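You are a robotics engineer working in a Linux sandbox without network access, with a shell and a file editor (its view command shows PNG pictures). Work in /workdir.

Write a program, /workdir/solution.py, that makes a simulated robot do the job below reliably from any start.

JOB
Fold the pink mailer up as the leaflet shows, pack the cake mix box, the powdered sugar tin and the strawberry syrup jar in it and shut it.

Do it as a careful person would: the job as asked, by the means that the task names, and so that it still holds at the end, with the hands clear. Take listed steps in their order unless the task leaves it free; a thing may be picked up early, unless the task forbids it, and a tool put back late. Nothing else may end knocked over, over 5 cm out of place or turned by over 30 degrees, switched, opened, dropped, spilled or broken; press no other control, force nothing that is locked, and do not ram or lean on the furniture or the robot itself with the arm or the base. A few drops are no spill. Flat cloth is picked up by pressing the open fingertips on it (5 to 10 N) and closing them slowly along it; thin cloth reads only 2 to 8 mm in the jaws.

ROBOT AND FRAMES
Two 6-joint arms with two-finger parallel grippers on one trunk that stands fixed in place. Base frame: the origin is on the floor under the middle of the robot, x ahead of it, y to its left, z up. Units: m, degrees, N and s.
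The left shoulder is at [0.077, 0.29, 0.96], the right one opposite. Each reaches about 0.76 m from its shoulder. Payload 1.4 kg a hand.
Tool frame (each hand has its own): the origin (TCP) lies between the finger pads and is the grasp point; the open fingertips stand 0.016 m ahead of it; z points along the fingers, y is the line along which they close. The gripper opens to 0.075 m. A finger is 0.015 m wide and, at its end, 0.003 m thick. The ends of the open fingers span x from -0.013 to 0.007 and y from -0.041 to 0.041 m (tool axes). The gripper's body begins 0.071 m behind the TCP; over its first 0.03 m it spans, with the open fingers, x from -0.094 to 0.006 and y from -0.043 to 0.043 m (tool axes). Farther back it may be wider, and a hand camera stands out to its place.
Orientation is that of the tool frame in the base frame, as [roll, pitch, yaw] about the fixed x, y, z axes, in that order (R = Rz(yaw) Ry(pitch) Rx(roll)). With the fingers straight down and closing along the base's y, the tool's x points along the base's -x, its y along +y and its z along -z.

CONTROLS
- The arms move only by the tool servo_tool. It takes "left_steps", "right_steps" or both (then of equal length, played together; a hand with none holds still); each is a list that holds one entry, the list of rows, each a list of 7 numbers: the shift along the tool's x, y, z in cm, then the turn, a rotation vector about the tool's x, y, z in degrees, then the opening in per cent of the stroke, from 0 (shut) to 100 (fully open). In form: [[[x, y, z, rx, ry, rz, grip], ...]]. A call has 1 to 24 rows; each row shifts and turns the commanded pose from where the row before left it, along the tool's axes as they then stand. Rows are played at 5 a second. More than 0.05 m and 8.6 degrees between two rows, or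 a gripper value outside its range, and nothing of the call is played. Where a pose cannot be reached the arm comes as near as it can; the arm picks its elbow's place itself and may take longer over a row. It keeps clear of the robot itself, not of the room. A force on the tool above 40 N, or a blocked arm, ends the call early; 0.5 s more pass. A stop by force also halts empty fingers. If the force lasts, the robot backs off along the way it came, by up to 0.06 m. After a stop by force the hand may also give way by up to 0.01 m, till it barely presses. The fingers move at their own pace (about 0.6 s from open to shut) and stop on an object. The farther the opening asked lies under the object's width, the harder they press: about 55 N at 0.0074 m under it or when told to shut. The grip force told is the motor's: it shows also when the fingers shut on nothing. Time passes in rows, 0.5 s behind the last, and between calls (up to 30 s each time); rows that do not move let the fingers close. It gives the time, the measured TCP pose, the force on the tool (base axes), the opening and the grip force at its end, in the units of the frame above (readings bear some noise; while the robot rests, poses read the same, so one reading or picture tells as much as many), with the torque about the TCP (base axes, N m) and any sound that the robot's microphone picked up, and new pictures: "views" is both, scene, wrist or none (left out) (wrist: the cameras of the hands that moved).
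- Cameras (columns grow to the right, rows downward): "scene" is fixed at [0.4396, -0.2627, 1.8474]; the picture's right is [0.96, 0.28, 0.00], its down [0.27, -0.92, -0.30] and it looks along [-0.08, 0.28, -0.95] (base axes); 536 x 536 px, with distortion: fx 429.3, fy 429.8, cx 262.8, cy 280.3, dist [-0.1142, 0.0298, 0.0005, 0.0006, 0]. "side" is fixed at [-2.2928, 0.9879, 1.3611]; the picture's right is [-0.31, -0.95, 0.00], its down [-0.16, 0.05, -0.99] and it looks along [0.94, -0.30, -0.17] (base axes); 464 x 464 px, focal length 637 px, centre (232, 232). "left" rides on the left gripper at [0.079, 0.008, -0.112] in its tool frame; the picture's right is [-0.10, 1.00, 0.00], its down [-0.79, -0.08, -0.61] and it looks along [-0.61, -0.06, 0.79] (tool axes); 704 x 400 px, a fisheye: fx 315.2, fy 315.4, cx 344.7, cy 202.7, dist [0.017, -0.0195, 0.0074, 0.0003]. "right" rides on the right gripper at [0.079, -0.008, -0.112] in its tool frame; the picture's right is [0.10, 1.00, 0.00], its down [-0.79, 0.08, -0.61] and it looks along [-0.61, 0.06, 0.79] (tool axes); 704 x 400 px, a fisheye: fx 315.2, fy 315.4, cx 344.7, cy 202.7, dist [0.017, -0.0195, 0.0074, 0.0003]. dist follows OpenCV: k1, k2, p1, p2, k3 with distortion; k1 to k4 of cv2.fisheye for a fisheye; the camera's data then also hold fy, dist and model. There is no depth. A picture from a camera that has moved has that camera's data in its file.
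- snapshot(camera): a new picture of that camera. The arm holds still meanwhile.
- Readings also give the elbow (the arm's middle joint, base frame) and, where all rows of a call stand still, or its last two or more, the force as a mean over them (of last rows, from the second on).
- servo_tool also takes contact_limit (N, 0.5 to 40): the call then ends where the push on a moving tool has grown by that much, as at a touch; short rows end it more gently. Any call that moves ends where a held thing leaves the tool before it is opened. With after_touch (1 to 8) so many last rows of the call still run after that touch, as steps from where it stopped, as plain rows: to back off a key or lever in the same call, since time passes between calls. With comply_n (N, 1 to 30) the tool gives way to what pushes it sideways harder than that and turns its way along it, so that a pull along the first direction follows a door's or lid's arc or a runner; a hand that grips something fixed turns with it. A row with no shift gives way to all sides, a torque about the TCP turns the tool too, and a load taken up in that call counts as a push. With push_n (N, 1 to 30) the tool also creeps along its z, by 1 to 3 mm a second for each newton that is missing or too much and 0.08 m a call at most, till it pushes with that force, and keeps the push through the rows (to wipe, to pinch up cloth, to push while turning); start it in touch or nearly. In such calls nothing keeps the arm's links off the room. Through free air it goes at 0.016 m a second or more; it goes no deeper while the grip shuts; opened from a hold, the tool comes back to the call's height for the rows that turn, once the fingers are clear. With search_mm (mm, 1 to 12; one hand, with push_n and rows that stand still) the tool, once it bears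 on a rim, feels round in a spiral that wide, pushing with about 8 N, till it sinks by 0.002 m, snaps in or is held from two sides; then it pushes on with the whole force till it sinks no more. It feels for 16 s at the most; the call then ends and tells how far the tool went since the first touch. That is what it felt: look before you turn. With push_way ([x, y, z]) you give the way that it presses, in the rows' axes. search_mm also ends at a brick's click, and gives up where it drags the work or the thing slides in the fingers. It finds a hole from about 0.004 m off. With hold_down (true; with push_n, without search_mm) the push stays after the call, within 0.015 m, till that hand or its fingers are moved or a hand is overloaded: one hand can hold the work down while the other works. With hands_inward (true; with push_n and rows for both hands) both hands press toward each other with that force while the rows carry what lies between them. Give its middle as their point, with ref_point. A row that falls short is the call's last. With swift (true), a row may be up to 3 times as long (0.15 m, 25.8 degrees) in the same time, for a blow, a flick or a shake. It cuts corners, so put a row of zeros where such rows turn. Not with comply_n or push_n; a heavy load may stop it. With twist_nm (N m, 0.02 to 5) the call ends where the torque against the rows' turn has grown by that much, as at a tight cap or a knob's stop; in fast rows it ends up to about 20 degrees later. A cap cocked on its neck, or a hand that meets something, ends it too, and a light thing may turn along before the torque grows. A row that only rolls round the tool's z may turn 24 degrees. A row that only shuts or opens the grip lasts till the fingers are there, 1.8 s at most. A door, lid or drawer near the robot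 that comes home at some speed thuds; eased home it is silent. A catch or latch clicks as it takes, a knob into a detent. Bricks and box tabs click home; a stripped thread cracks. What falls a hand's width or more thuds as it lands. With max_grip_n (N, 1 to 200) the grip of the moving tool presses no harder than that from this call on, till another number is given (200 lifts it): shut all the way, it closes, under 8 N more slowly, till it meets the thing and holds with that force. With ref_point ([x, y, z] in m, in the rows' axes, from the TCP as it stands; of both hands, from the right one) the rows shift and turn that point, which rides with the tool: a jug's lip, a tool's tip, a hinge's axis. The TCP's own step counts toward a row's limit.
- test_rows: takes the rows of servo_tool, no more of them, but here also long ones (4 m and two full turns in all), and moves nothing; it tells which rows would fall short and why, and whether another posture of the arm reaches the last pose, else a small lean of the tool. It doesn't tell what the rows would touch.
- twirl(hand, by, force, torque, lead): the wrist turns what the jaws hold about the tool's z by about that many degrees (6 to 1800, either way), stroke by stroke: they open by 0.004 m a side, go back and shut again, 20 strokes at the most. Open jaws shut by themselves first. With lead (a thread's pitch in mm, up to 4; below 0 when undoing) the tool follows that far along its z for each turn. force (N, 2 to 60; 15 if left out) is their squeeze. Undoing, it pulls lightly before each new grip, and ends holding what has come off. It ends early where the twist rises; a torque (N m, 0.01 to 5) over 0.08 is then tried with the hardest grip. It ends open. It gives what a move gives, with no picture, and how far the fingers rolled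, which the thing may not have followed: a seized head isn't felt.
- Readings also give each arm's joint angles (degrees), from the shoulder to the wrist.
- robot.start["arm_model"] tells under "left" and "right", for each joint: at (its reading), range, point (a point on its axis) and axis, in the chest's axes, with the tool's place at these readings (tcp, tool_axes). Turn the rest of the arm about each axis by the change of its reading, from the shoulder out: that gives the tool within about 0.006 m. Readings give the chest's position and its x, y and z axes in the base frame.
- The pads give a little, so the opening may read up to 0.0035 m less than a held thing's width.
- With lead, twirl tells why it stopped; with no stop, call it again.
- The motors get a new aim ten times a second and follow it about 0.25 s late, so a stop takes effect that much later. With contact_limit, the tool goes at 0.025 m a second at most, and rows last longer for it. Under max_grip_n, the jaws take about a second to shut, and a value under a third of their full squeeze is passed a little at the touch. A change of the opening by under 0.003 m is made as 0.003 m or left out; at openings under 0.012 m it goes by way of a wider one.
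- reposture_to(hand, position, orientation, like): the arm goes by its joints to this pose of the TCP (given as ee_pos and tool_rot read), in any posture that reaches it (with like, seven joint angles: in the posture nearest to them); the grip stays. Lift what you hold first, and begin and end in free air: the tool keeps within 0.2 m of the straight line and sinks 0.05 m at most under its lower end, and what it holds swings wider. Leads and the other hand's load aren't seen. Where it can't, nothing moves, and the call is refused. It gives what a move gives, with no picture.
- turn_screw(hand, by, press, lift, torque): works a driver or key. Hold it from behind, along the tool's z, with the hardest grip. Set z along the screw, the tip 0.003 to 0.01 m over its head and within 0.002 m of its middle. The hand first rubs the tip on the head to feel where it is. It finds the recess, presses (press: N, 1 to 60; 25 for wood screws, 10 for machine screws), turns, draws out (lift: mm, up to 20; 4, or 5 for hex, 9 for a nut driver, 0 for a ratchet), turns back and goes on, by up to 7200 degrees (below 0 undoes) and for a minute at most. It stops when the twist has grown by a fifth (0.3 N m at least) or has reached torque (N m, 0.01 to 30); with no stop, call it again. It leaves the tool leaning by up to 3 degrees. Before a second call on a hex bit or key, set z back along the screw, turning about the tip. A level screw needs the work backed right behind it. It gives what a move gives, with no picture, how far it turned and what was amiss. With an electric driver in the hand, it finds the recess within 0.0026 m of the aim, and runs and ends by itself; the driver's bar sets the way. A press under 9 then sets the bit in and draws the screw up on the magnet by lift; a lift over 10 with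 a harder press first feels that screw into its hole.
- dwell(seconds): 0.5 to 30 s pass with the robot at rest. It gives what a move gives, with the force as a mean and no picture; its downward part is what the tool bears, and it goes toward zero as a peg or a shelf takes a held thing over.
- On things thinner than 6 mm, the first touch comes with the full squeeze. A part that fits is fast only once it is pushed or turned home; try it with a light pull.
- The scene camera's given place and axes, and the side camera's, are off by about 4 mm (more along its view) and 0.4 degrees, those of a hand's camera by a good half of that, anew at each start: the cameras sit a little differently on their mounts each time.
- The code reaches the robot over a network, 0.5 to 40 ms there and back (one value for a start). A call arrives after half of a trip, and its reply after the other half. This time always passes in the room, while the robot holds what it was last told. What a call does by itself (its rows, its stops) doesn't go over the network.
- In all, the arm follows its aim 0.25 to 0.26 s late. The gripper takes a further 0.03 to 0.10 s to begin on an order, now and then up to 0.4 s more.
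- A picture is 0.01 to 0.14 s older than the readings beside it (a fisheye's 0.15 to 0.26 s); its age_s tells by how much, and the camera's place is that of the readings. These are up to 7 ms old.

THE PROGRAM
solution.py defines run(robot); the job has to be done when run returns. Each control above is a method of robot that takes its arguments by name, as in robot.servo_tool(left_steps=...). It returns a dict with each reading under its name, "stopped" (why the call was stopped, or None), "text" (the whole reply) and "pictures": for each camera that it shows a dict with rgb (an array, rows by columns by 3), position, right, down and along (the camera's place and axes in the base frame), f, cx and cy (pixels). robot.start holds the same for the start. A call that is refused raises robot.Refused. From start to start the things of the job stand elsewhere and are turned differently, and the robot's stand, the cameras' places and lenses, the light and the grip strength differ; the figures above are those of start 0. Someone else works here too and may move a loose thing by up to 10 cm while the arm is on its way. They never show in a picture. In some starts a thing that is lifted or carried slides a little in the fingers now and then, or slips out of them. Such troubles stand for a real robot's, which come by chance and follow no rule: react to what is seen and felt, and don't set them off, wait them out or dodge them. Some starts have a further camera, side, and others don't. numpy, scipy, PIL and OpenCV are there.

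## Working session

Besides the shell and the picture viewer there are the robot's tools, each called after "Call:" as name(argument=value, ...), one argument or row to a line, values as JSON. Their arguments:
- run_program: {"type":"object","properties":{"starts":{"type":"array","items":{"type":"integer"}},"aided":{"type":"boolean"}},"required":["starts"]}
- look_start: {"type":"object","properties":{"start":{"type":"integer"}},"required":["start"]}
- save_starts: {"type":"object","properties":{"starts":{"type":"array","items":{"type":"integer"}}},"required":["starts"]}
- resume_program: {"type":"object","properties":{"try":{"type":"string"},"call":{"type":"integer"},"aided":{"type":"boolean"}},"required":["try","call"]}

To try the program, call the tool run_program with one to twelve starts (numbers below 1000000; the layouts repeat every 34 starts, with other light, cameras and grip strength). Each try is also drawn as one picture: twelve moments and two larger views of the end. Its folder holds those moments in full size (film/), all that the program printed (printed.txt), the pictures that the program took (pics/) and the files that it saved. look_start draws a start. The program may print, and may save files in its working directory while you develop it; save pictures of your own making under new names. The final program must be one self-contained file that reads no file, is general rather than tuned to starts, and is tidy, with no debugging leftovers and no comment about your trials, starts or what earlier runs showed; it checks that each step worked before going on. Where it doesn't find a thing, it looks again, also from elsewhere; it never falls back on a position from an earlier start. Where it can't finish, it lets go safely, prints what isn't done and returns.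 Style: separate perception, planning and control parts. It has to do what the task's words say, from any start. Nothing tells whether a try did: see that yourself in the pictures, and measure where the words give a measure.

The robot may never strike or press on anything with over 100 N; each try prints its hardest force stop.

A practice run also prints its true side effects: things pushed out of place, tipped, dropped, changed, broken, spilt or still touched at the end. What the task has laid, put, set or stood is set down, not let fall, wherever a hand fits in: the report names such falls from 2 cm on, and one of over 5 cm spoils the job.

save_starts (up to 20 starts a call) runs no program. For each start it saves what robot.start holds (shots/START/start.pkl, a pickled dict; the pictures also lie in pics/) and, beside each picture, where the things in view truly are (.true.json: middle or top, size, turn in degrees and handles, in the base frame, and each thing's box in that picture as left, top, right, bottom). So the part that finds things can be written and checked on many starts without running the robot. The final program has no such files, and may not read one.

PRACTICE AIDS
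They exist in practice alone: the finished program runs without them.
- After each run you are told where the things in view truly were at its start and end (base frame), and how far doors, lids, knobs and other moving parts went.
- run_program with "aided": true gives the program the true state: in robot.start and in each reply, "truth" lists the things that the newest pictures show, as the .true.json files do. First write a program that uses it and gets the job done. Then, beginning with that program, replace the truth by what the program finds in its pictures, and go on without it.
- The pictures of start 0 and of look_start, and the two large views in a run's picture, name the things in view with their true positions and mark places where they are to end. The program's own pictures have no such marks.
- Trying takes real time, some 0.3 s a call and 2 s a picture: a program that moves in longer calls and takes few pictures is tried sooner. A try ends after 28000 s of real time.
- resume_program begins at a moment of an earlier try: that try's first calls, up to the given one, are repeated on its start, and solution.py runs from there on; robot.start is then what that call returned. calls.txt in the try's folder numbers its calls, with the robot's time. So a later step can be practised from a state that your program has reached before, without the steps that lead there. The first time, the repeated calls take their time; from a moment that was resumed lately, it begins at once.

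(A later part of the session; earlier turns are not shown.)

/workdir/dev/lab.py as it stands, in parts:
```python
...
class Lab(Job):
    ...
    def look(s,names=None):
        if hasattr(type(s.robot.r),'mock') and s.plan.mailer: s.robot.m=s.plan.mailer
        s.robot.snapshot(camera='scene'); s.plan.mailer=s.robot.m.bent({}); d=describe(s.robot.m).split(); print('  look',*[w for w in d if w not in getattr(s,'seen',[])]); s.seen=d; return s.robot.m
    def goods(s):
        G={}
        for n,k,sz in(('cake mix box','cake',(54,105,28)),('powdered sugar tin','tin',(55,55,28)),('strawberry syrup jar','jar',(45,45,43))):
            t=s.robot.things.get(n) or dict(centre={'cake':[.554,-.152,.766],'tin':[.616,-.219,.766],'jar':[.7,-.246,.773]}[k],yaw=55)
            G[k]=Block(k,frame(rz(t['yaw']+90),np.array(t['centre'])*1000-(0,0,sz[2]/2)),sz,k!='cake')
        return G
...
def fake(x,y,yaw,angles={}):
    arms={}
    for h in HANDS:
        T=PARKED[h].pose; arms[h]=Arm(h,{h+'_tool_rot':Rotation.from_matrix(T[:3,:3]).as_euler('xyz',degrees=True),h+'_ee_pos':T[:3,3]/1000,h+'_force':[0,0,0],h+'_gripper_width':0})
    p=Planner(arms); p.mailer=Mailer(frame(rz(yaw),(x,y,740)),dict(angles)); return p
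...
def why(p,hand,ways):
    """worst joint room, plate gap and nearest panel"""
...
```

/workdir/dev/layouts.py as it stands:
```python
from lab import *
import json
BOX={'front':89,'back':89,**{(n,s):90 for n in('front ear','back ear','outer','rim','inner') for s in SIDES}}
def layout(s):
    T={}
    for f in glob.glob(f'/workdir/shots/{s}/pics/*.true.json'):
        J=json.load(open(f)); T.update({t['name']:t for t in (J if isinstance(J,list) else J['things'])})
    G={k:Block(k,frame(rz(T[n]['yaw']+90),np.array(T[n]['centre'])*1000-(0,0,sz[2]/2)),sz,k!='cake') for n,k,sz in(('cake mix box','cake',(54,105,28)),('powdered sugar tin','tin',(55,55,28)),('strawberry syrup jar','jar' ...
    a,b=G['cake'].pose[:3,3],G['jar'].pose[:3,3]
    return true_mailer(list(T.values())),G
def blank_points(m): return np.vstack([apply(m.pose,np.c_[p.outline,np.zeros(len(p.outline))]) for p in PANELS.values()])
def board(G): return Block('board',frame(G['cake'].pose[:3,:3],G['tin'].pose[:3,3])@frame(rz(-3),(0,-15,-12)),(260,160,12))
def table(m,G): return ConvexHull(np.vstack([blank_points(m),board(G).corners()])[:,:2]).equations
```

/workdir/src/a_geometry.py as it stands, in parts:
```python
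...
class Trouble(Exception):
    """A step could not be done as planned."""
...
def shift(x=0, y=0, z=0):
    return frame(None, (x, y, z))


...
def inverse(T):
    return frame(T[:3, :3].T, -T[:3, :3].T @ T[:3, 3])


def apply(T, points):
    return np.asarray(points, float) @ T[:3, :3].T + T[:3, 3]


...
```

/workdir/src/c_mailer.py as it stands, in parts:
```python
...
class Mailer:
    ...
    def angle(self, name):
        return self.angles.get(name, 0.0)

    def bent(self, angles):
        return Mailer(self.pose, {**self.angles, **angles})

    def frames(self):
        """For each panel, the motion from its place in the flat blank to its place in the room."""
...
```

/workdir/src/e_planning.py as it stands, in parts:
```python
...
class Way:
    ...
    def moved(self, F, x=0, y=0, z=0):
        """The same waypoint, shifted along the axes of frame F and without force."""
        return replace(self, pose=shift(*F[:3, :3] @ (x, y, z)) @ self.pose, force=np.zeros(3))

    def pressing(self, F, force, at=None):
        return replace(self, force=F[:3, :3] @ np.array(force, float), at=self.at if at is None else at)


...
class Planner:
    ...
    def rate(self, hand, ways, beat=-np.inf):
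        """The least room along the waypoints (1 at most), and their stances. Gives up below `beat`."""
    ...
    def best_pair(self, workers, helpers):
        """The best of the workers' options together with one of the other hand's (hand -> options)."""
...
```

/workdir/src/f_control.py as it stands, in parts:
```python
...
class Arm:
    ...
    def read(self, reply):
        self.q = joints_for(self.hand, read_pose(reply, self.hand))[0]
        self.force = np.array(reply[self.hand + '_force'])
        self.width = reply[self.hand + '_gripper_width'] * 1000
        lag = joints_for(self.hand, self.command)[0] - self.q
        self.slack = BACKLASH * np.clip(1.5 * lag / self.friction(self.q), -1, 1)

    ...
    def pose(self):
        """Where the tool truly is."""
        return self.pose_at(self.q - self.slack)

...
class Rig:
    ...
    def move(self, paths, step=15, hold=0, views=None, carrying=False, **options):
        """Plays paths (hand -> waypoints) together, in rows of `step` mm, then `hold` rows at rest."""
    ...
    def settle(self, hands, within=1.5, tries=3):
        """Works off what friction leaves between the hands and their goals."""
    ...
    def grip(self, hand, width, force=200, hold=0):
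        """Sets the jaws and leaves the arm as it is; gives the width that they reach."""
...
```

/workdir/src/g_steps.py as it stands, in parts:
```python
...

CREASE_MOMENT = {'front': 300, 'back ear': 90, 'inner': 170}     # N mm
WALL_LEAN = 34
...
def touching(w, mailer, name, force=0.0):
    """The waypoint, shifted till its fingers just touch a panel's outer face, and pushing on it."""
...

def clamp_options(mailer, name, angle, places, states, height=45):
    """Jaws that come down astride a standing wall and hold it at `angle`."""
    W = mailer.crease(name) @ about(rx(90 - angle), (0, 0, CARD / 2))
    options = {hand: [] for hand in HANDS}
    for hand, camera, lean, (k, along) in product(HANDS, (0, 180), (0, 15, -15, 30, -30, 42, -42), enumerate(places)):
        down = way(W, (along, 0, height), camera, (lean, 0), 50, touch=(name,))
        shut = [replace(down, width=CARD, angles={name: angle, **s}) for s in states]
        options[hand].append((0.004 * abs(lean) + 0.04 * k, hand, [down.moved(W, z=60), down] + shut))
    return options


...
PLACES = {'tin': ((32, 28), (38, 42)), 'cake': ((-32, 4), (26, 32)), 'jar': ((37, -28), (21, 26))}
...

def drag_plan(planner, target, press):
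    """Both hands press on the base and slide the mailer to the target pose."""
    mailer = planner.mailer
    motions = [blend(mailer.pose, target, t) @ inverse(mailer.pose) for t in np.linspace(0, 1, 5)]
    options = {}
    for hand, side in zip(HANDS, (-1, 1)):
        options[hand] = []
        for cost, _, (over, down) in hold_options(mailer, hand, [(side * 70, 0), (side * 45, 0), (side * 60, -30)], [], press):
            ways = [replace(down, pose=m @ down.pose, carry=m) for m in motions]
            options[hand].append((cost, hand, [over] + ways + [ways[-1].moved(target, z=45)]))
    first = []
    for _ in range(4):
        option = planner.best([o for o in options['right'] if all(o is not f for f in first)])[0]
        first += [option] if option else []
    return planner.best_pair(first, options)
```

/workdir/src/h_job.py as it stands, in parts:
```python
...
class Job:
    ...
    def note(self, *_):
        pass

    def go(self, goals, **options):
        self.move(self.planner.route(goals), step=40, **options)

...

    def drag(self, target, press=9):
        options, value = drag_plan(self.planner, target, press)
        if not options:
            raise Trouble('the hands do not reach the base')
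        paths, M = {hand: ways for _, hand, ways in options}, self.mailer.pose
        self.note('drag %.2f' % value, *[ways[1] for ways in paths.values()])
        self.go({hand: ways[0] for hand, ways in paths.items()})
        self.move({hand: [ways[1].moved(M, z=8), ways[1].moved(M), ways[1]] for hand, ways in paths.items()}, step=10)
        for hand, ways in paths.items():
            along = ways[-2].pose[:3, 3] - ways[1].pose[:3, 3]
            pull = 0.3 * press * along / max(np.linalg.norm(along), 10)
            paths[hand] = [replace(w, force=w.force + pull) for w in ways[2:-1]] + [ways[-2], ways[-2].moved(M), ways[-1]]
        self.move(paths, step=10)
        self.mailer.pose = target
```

```bash
cd /workdir
python3 - <<'E'
p='src/g_steps.py'; s=open(p).read()
s=s.replace("'inner': 170}","'inner': 170, 'wing': 160}")
s=s.replace("def clamp_options(mailer, name, angle, places, states, height=45):","def clamp_options(mailer, name, angle, places, states, height=45, width=50):")
s=s.replace("camera, (lean, 0), 50, touch=(name,))","camera, (lean, 0), width, touch=(name,))")
a=s.index("def drag_plan(")
s=s[:a]+'''def wing_ways(mailer, side, camera, lean, radius=50):
    """One finger sweeps a wing forward and round onto the lid, while the other one gets behind the lid."""
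    name, M = ('wing', side), mailer.pose
    finger = int(np.sign(cos(camera)))
    ways = []
    for a in (mailer.angle(name) - 6, 20, 45, 70, 90, 110, 130, 145, 160):
        angles = {name: max(a, mailer.angle(name) - 6), 'lid': mailer.angle('lid') + np.interp(a, [0, 20, 90], [0, 6, 0])}
        F = mailer.bent(angles).frames()[name]
        width = radius * sin(max(a, 90)) + np.interp(a, [90, 160], [13, 6])
        w = way(M, apply(inverse(M) @ F, (side * (97 + radius), 208, 0)), camera, (side * lean, 0), width, finger, angles=angles, touch=(name, 'lid'))
        force = CREASE_MOMENT['wing'] / radius * np.interp(a, [0, 20, 110, 145], [0, 0.7, 1, 0.3])
        ways.append(touching(w, mailer, name, force) if a <= 90 else w.pressing(F, (0, 0, force)))
    return [ways[0].moved(M, x=side * 35, y=14, z=30), ways[0].moved(M, y=14)] + ways + [ways[3].moved(M, x=side * 25, z=25)]


def wing_plan(planner, side):
    mailer, hand = planner.mailer, HANDS[side > 0]
    workers = [(0.003 * abs(lean - best), hand, wing_ways(mailer, side, 90 + side * facing, lean))
               for facing, best, leans in ((90, 55, (45, 55, 65)), (-90, 78, (72, 78, 85))) for lean in leans]
    states = [{('wing', side): a} for a in (0, 90, 160)]
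    return planner.best_pair(workers, clamp_options(mailer, 'front', mailer.angle('front'), [-side * x for x in (30, 55)], states, 52, 24))


'''+s[a:]
open(p,'w').write(s)
p='src/h_job.py'; s=open(p).read()
a=s.index("    def drag(self")
s=s[:a]+'''    def wing(self, side):
        """Folds a wing flat onto the lid, so that it springs back no farther than upright."""
        options, value = wing_plan(self.planner, side)
        if not options:
            raise Trouble('the hands do not reach a wing')
        (_, hand, ways), (_, other, holding) = options
        M = self.mailer.pose
        self.note('wing %d %.2f' % (side, value), ways[2], holding[1])
        self.go({hand: ways[0], other: holding[0]})
        self.move({hand: [ways[1]], other: [holding[1]]}, hold=1)
        self.rig.settle([other], 2)
        self.rig.grip(other, 0, 30)
        hold = self.arms[other].goal
        for part in (ways[2:5], ways[5:7], ways[7:9], ways[9:-1]):
            self.move({hand: part, other: [replace(hold, force=np.r_[-0.5 * w.force[:2], -10]) for w in part]}, step=12, views='scene')
            self.note('sweep', M, hand, other)
        self.rig.grip(hand, 0, 14, hold=2)
        self.look()
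        self.note('pinched', M, hand, other)
        self.rig.grip(hand, ways[-2].width)
        self.move({hand: [w.moved(M) for w in ways[-3:4:-1]] + ways[-1:]}, step=20)
        self.move({other: [hold]})
        self.rig.grip(other, holding[0].width)
        self.move({other: [holding[0]]}, step=20)
        self.mailer.angles['wing', side] = 92

'''+s[a:]
open(p,'w').write(s)
E
cat > solution.py <<'E'
import sys; sys.path.insert(0,'/workdir/dev')
from layouts import *
@guarded
def run(robot):
    j=Lab(robot,'054'); G=j.goods(); j.planner.blocks=[G[k].at(j.mailer.pose@shift(*PLACES[k][0],3)) for k in G]
    for s in SIDES:
        j.wing(s); j.look()
E
python3 tools/dry.py 549.2; cat > /tmp/u.py <<'E'
import sys; sys.path.insert(0,'/workdir/dev')
from layouts import *
p=fake(403,105,-88,BOX)
for side in SIDES:
  for facing,lean in((90,45),(90,55),(90,65),(-90,72),(-90,78),(-90,85)):
    h=HANDS[side>0]; w=wing_ways(p.mailer,side,90+side*facing,lean); print(side,facing,lean,'%.2f'%p.rate(h,w)[0],why(p,h,w)[:130])
E
python3 /tmp/u.py
```

```text
resume 549.2 /st_549.1.pkl
  look M(403,105,-88.0) fr=89 l.ou=90 l.frea=90 ba=89 r.frea=90 r.ou=90 l.ri=89 l.baea=90 r.ri=90 r.baea=90 l.in=90 r.in=89
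wing 1 0.31 [146  84 143] cam-0 lean[85  0] || [-30 -67  52] cam180 lean[ 0 -1]
  look
  look r.wi=92
Traceback (most recent call last):
  File "/workdir/dev/lab.py", line 97, in run
    try: f(robot)
         ~^^^^^^^
  File "/workdir/solution.py", line 7, in run
    j.wing(s); j.look()
    ~~~~~~^^^
  File "/workdir/src/h_job.py", line 267, in wing
    raise Trouble('the hands do not reach a wing')
lab.Trouble: the hands do not reach a wing

t 569.6000000000003
1 90 45 -0.56 5[j5=112/r6 ] 6[j5=115/r3 ] 7[j5=118/r-0 ] 8[j5=120/r-2 ] 9[j5=121/r-3 6li:[5,13,-62]] 10[j5=122/r-4 3li:[5,13,-62]]
1 90 55 -1.03 5[j5=113/r5 ] 6[j5=117/r1 ] 7[j5=121/r-3 ] 8[j5=123/r-5 ] 9[j5=124/r-6 ] 10[j5=125/r-7 11li:[5,13,-62]]
1 90 65 -2.01 4[j5=113/r5 ] 5[j5=118/r0 ] 6[j5=122/r-4 ] 7[j5=127/r-9 ] 8[j5=130/r-12 ] 9[j5=131/r-13 ] 10[j5=132/r-14 ] 11[j5=111/r7 ]
1 -90 72 -0.01 8[ 5fl:[-48,-23,-28]] 9[ 2fl:[-84,-18,-48]] 10[ -0fl:[-84,-11,-48]]
1 -90 78 0.04 8[ 7fl:[-48,-23,-28]] 9[ 5fl:[-57,-18,-38]] 10[ 0fl:[-57,-11,-38]]
1 -90 85 0.45 0[j4=84/r4 ] 9[ 10fl:[-48,-18,-28]] 10[ 5fl:[-57,-11,-38]]
-1 90 45 -0.54 0[j3=92/r-4 ] 9[ 6li:[5,-13,-62]] 10[ 3li:[5,-13,-62]]
-1 90 55 -1.48 0[j3=98/r-10 ] 1[j3=82/r6 ] 10[ 11li:[5,-13,-62]]
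-1 90 65 -3.68 0[j3=114/r-26 ] 1[j3=92/r-4 ] 2[j3=88/r0 ]
-1 -90 72 -5.75 0[j3=128/r-40 ] 1[j3=105/r-17 ] 2[j3=100/r-12 ] 3[j5=128/r-10 ] 4[j5=126/r-8 ] 5[j5=121/r-3 ] 6[j5=114/r4 ] 8[ 5fl:[-48,23,-28]] 9
-1 -90 78 -7.20 0[j3=138/r-50 ] 1[j3=125/r-37 ] 2[j3=116/r-28 ] 3[j5=141/r-23 ] 4[j5=140/r-22 ] 5[j5=135/r-17 ] 6[j5=128/r-10 ] 7[j5=119/r-1 ] 8[ 
-1 -90 85 -9.37 0[j3=154/r-66 ] 1[j3=147/r-59 ] 2[j3=147/r-59 ] 3[j5=163/r-45 ] 4[j5=162/r-44 ] 5[j5=159/r-41 ] 6[j5=154/r-36 ] 7[j5=147/r-29 ] 8[
```

```bash
cd /workdir; ls; wc -l src/*.py dev/*.py tools/* *.py 2>/dev/null
```

```text
dev
pics
runs
shots
solution.py
src
start0
tools
v
    101 src/a_geometry.py
    125 src/b_robot.py
     85 src/c_mailer.py
    234 src/e_planning.py
    193 src/f_control.py
    339 src/g_steps.py
    302 src/h_job.py
     61 dev/body.py
    143 dev/core.py
     43 dev/flat.py
     51 dev/kin.py
    129 dev/lab.py
     13 dev/layouts.py
     22 dev/sk.py
      0 tools/__pycache__
      4 tools/build.py
     34 tools/cam.py
      8 tools/crop.py
     21 tools/dry.py
     42 tools/fitcol.py
     23 tools/fric.py
      2 tools/log
     14 tools/mont.py
     12 tools/packs.py
     18 tools/topall.py
      7 solution.py
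   2026 total
```

```bash
cd /workdir; cat src/a_geometry.py src/b_robot.py src/c_mailer.py
```

```text
"""Fold the pink mailer as its leaflet shows, pack the three goods in it and shut it.

Parts: geometry, models of robot and mailer, perception, planning, control, the steps of the job.
Lengths are in millimetres and angles in degrees, except for joint angles (radians).
"""
import re
from dataclasses import dataclass, field, replace
from heapq import heappop, heappush
from itertools import product

import cv2
import numpy as np
from scipy.optimize import least_squares
from scipy.spatial import ConvexHull
from scipy.spatial.distance import cdist
from scipy.spatial.transform import Rotation


class Trouble(Exception):
    """A step could not be done as planned."""


# ---------------------------------------------------------------------------------------------
# Geometry
# ---------------------------------------------------------------------------------------------

def cos(a):
    return np.cos(np.radians(a))


def sin(a):
    return np.sin(np.radians(a))


def wrap(a):
    return (a + 180) % 360 - 180


def rx(a):
    c, s = cos(a), sin(a)
    return np.array([[1, 0, 0], [0, c, -s], [0, s, c]])


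def ry(a):
    c, s = cos(a), sin(a)
    return np.array([[c, 0, s], [0, 1, 0], [-s, 0, c]])


def rz(a):
    c, s = cos(a), sin(a)
    return np.array([[c, -s, 0], [s, c, 0], [0, 0, 1]])


def turn(vector):
    """The rotation matrix of a rotation vector."""
    return cv2.Rodrigues(np.radians(np.asarray(vector, float)))[0]


def turn_vector(R):
    return Rotation.from_matrix(R).as_rotvec(degrees=True)


def frame(R=None, p=(0, 0, 0)):
    T = np.eye(4)
    T[:3, 3] = p
    if R is not None:
        T[:3, :3] = R
    return T


def shift(x=0, y=0, z=0):
    return frame(None, (x, y, z))


def about(R, point):
    """The motion that turns by R about a point."""
    point = np.asarray(point, float)
    return frame(R, point - R @ point)


def inverse(T):
    return frame(T[:3, :3].T, -T[:3, :3].T @ T[:3, 3])


def apply(T, points):
    return np.asarray(points, float) @ T[:3, :3].T + T[:3, 3]


def heading(T):
    return np.degrees(np.arctan2(T[1, 0], T[0, 0]))


def blend(A, B, t):
    R = A[:3, :3] @ turn(turn_vector(A[:3, :3].T @ B[:3, :3]) * t)
    return frame(R, A[:3, 3] * (1 - t) + B[:3, 3] * t)


def apart(A, B):
    """Distance and angle between two poses."""
    c = (np.trace(A[:3, :3].T @ B[:3, :3]) - 1) / 2
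    return np.linalg.norm(A[:3, 3] - B[:3, 3]), np.degrees(np.arccos(np.clip(c, -1, 1)))
# ---------------------------------------------------------------------------------------------
# Model of the robot
# ---------------------------------------------------------------------------------------------

HANDS = ('left', 'right')
OTHER = {'left': 'right', 'right': 'left'}
MOUNT = {'left': np.array([60., 300, 960]), 'right': np.array([60., -300, 960])}
UPPER_ARM, FOREARM, WRIST = 264, np.array([245., 0, 60]), 74
FLANGE_TO_TOOL = np.array([[0, 0, 1.], [0, 1, 0], [-1, 0, 0]])
WRIST_TO_TCP = np.array([44, 0, 166.3])
LOW = np.radians([-148, -88, -88, -88, -88, -118])
HIGH = np.radians([148, 118, 85, 88, 88, 118])
DOWN = np.diag([-1., 1, -1])
OPEN = 75
TABLE = 740


def links(hand, q):
    """Frames of the shoulder, the elbow, the forearm's end, the two wrist links and the tool."""
    a = np.degrees(q)
    R = rz(a[0])
    shoulder = MOUNT[hand] + 20 * R[:, 0]
    upper = R @ ry(a[1])
    elbow = shoulder + UPPER_ARM * upper[:, 2]
    fore = upper @ ry(a[2])
    end = elbow + fore @ FOREARM
    pitched = fore @ ry(a[3])
    centre = end + WRIST * pitched[:, 0]
    yawed = pitched @ rz(a[4])
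    tool = yawed @ rx(a[5]) @ FLANGE_TO_TOOL
    return [frame(R, shoulder), frame(upper, elbow), frame(fore, end), frame(pitched, end),
            frame(yawed, centre), frame(tool, centre + tool @ WRIST_TO_TCP)]


def forward(hand, q):
    return links(hand, q)[-1]


def joints_for(hand, T):
    """Joint angles for a tool pose, and the room (degrees) that they leave to the limits."""
    R = T[:3, :3]
    centre = T[:3, 3] - R @ WRIST_TO_TCP - MOUNT[hand]
    swing = np.arctan2(centre[1], centre[0])
    W = rz(-np.degrees(swing)) @ R @ FLANGE_TO_TOOL.T
    pitch = np.arctan2(-W[2, 0], W[0, 0])
    x, z = np.hypot(centre[0], centre[1]) - 20 - WRIST * np.cos(pitch), centre[2] + WRIST * np.sin(pitch)
    fore, span = np.linalg.norm(FOREARM), np.hypot(x, z)
    bend = np.arccos(np.clip((span ** 2 - UPPER_ARM ** 2 - fore ** 2) / (2 * UPPER_ARM * fore), -1, 1))
    shoulder = np.arctan2(x, z) - np.arctan2(fore * np.sin(bend), UPPER_ARM + fore * np.cos(bend))
    elbow = bend - np.arctan2(FOREARM[0], FOREARM[2])
    q = np.array([swing, shoulder, elbow, pitch - shoulder - elbow,
                  np.arcsin(np.clip(W[1, 0], -1, 1)), np.arctan2(-W[1, 2], W[1, 1])])
    return q, min(room_of(q), 7 + (UPPER_ARM + fore - span - 8) * 0.9)


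def room_of(q):
    """Degrees to the nearest joint limit, a stretched elbow included."""
    return np.degrees(min((q - LOW).min(), (HIGH - q).min(), q[2] + np.arctan2(FOREARM[0], FOREARM[2]) - 0.2))


def joint_axes(hand, chain):
    """The direction of each joint's axis, and a point on it."""
    axes = np.array([chain[0][:3, 2], chain[0][:3, 1], chain[0][:3, 1], chain[0][:3, 1], chain[3][:3, 2], chain[4][:3, 0]])
    return axes, np.array([MOUNT[hand]] + [chain[i][:3, 3] for i in (0, 1, 2, 4, 4)])


def jacobian(hand, q):
    """Shift (mm) and turn (rad) of the tool for each radian of each joint."""
    chain = links(hand, q)
    axes, points = joint_axes(hand, chain)
    return np.vstack([np.cross(axes, chain[5][:3, 3] - points).T, axes.T])


def weight_torques(hand, q):
    """The torque (N mm) of the arm's own weight on each joint."""
    chain = links(hand, q)
    axes, points = joint_axes(hand, chain)
    centres = np.array([chain[1][:3, 3], chain[2][:3, 3], chain[4][:3, 3], apply(chain[5], (-40, 0, -100))])
    borne = 9.8 * np.array([1.25, .97, .4, .7]) * (np.arange(4) >= np.array([0, 0, 1, 2, 3, 3])[:, None])
    levers = borne @ centres - borne.sum(1)[:, None] * points
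    return levers[:, 0] * axes[:, 1] - levers[:, 1] * axes[:, 0]


def tip(y=0.0):
    """A point between the fingertips, in the tool frame."""
    return np.array([-3, y, 16.])


# Balls that cover an arm: link, centre, radius, and the finger that it rides on. The first ones,
# up to HAND_BALLS, lie within the finer outline of hand_points.
BALLS = np.array(
    [[5, x, s * y, z, r, s] for s in (1, -1)
     for x, y, z, r in [(-4, 4, 4, 8), (-12, 12, -24, 10), (-11, 24, -62, 14), (-93, 22, -61, 13)]] +
    [[5, -59, 45, -95, 14, 0], [5, -59, -45, -95, 14, 0], [5, 92, 0, -122, 16, 0], [5, 36, 0, -115, 13, 0],
     [5, -42, 0, -135, 30, 0], [4, 0, 0, 0, 38, 0], [3, 10, 0, 0, 54, 0], [3, 71, 0, 66, 41, 0],
     [2, -50, 0, -8, 40, 0], [2, -100, 0, -10, 33, 0], [2, -160, 0, -10, 34, 0], [2, -245, 0, -60, 45, 0]], float)
HAND_BALLS = 8
RADII = BALLS[:, 4]


def balls(chain, width):
    F = np.array(chain)[BALLS[:, 0].astype(int)]
    local = BALLS[:, 1:4] + np.outer(BALLS[:, 5], (0, width / 2, 0))
    return np.einsum('kij,kj->ki', F[:, :3, :3], local) + F[:, :3, 3]


def _finger_points():
    points = []
    for z in (16, 8, 0, -9, -18, -28, -38, -48, -58):
        back = np.interp(-z, [-16, 38, 50], [-9, -57, -90])
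        flare = np.interp(-z, [-16, 0, 20, 42, 58], [3, 7, 14, 28, 33])
        points += [(x, y, z) for x in np.linspace(back, 3, int((3 - back) / 12) + 1) for y in (0, flare)]
    return np.array(points)


FINGER = _finger_points()
PALM = np.array([(x, y, z) for x in np.linspace(-94, 5, 9) for y in np.linspace(-1, 1, 9) for z in (-62, -88)])


def hand_points(width):
    """Points on the two fingers and, after them, on the gripper's body, in the tool frame."""
    finger = FINGER + (0, width / 2, 0)
    palm = PALM * (1, 55, 1)
    palm[::2, 1] *= max(1, (width / 2 + 33) / 55)
    return np.vstack([finger, finger * (1, -1, 1), palm])
# ---------------------------------------------------------------------------------------------
# Model of the mailer
# Its frame lies on the table under the middle of the base: x to the right, y toward the lid.
# A side is 1 (right) or -1 (left). A crease's angle is 0 when flat and 90 in the finished box.
# ---------------------------------------------------------------------------------------------

CARD = 3
SIDES = (1, -1)


@dataclass
class Panel:
    parent: object
    crease: tuple       # a point on the crease, in the flat blank
    outward: float      # heading from the crease to the free edge
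    length: float
    outline: list


def _panels():
    def both(half):
        return half + [(-x, y) for x, y in half[::-1]]

    panels = {
        'base': Panel(None, (0, 0), 0, 0, both([(108.2, -66.5), (108.2, 66.5)])),
        'front': Panel('base', (0, -66.5), -90, 73, both([(1, -128.5), (7, -131), (11, -139.2), (105, -139.2), (105, -66.5)])),
        'back': Panel('base', (0, 66.5), 90, 73, both([(105, 66.5), (105, 139.4)])),
        'lid': Panel('back', (0, 139.4), 90, 130, both([(97, 139.4), (97, 269.5)])),
        'flap': Panel('lid', (0, 269.5), 90, 66.5, both([(92, 269.5), (92, 320), (88, 330), (78, 336)]))}
    for s in SIDES:
        for name, parent, crease, length, outline in [
                ('front ear', 'front', (105, -100), 62,
                 [(105, -137.5), (141, -135.5), (167, -121), (167, -74), (164, -70), (105, -70)]),
                ('back ear', 'back', (105, 100), 62,
                 [(105, 70), (164, 70), (167, 74), (167, 121), (141, 135.5), (105, 137.5)]),
                ('outer', 'base', (108.2, 0), 73, [(108.2, -66.8), (181.3, -66.8), (181.3, 66.8), (108.2, 66.8)]),
                ('rim', ('outer', s), (181.3, 0), 6.7, [(181.3, -66.8), (188, -63), (188, 63), (181.3, 66.8)]),
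                ('inner', ('rim', s), (188, 0), 71,
                 [(188, -63), (259, -60), (259, -46), (262, -44), (262, -24), (259, -22),
                  (259, 22), (262, 24), (262, 44), (259, 46), (259, 60), (188, 63)]),
                ('wing', 'lid', (97, 218), 64,
                 [(97, 141), (117, 149), (133, 159.5), (146, 174), (161, 197), (161, 240), (97, 262)])]:
            panels[name, s] = Panel(parent, (s * crease[0], crease[1]), 90 - 90 * s, length,
                                    [(s * x, y) for x, y in outline[::s]])
    return panels


PANELS = _panels()
NAMES = list(PANELS)


def edge_lines(outline, count=12):
    """Lines (a, b, c) round an outline's hull; a x + b y + c is how far a point lies outside of each."""
    lines = ConvexHull(outline).equations
    return np.resize(lines, (count, 3))


EDGES = np.array([edge_lines(p.outline) for p in PANELS.values()])


@dataclass
class Mailer:
    pose: np.ndarray
    angles: dict = field(default_factory=dict)

    def angle(self, name):
        return self.angles.get(name, 0.0)

    def bent(self, angles):
        return Mailer(self.pose, {**self.angles, **angles})

    def frames(self):
        """For each panel, the motion from its place in the flat blank to its place in the room."""
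        frames = {}
        for name, p in PANELS.items():
            frames[name] = frames.get(p.parent, self.pose)
            if self.angle(name):
                axis = np.array([sin(p.outward), -cos(p.outward), 0])
                frames[name] = frames[name] @ about(turn(axis * self.angle(name)), (*p.crease, CARD / 2))
        return frames

    def crease(self, name):
        """A frame under a crease, fixed to the parent panel: x along it, the flat panel toward -y."""
        p = PANELS[name]
        return self.frames()[p.parent] @ frame(rz(p.outward + 90), (*p.crease, 0))
```

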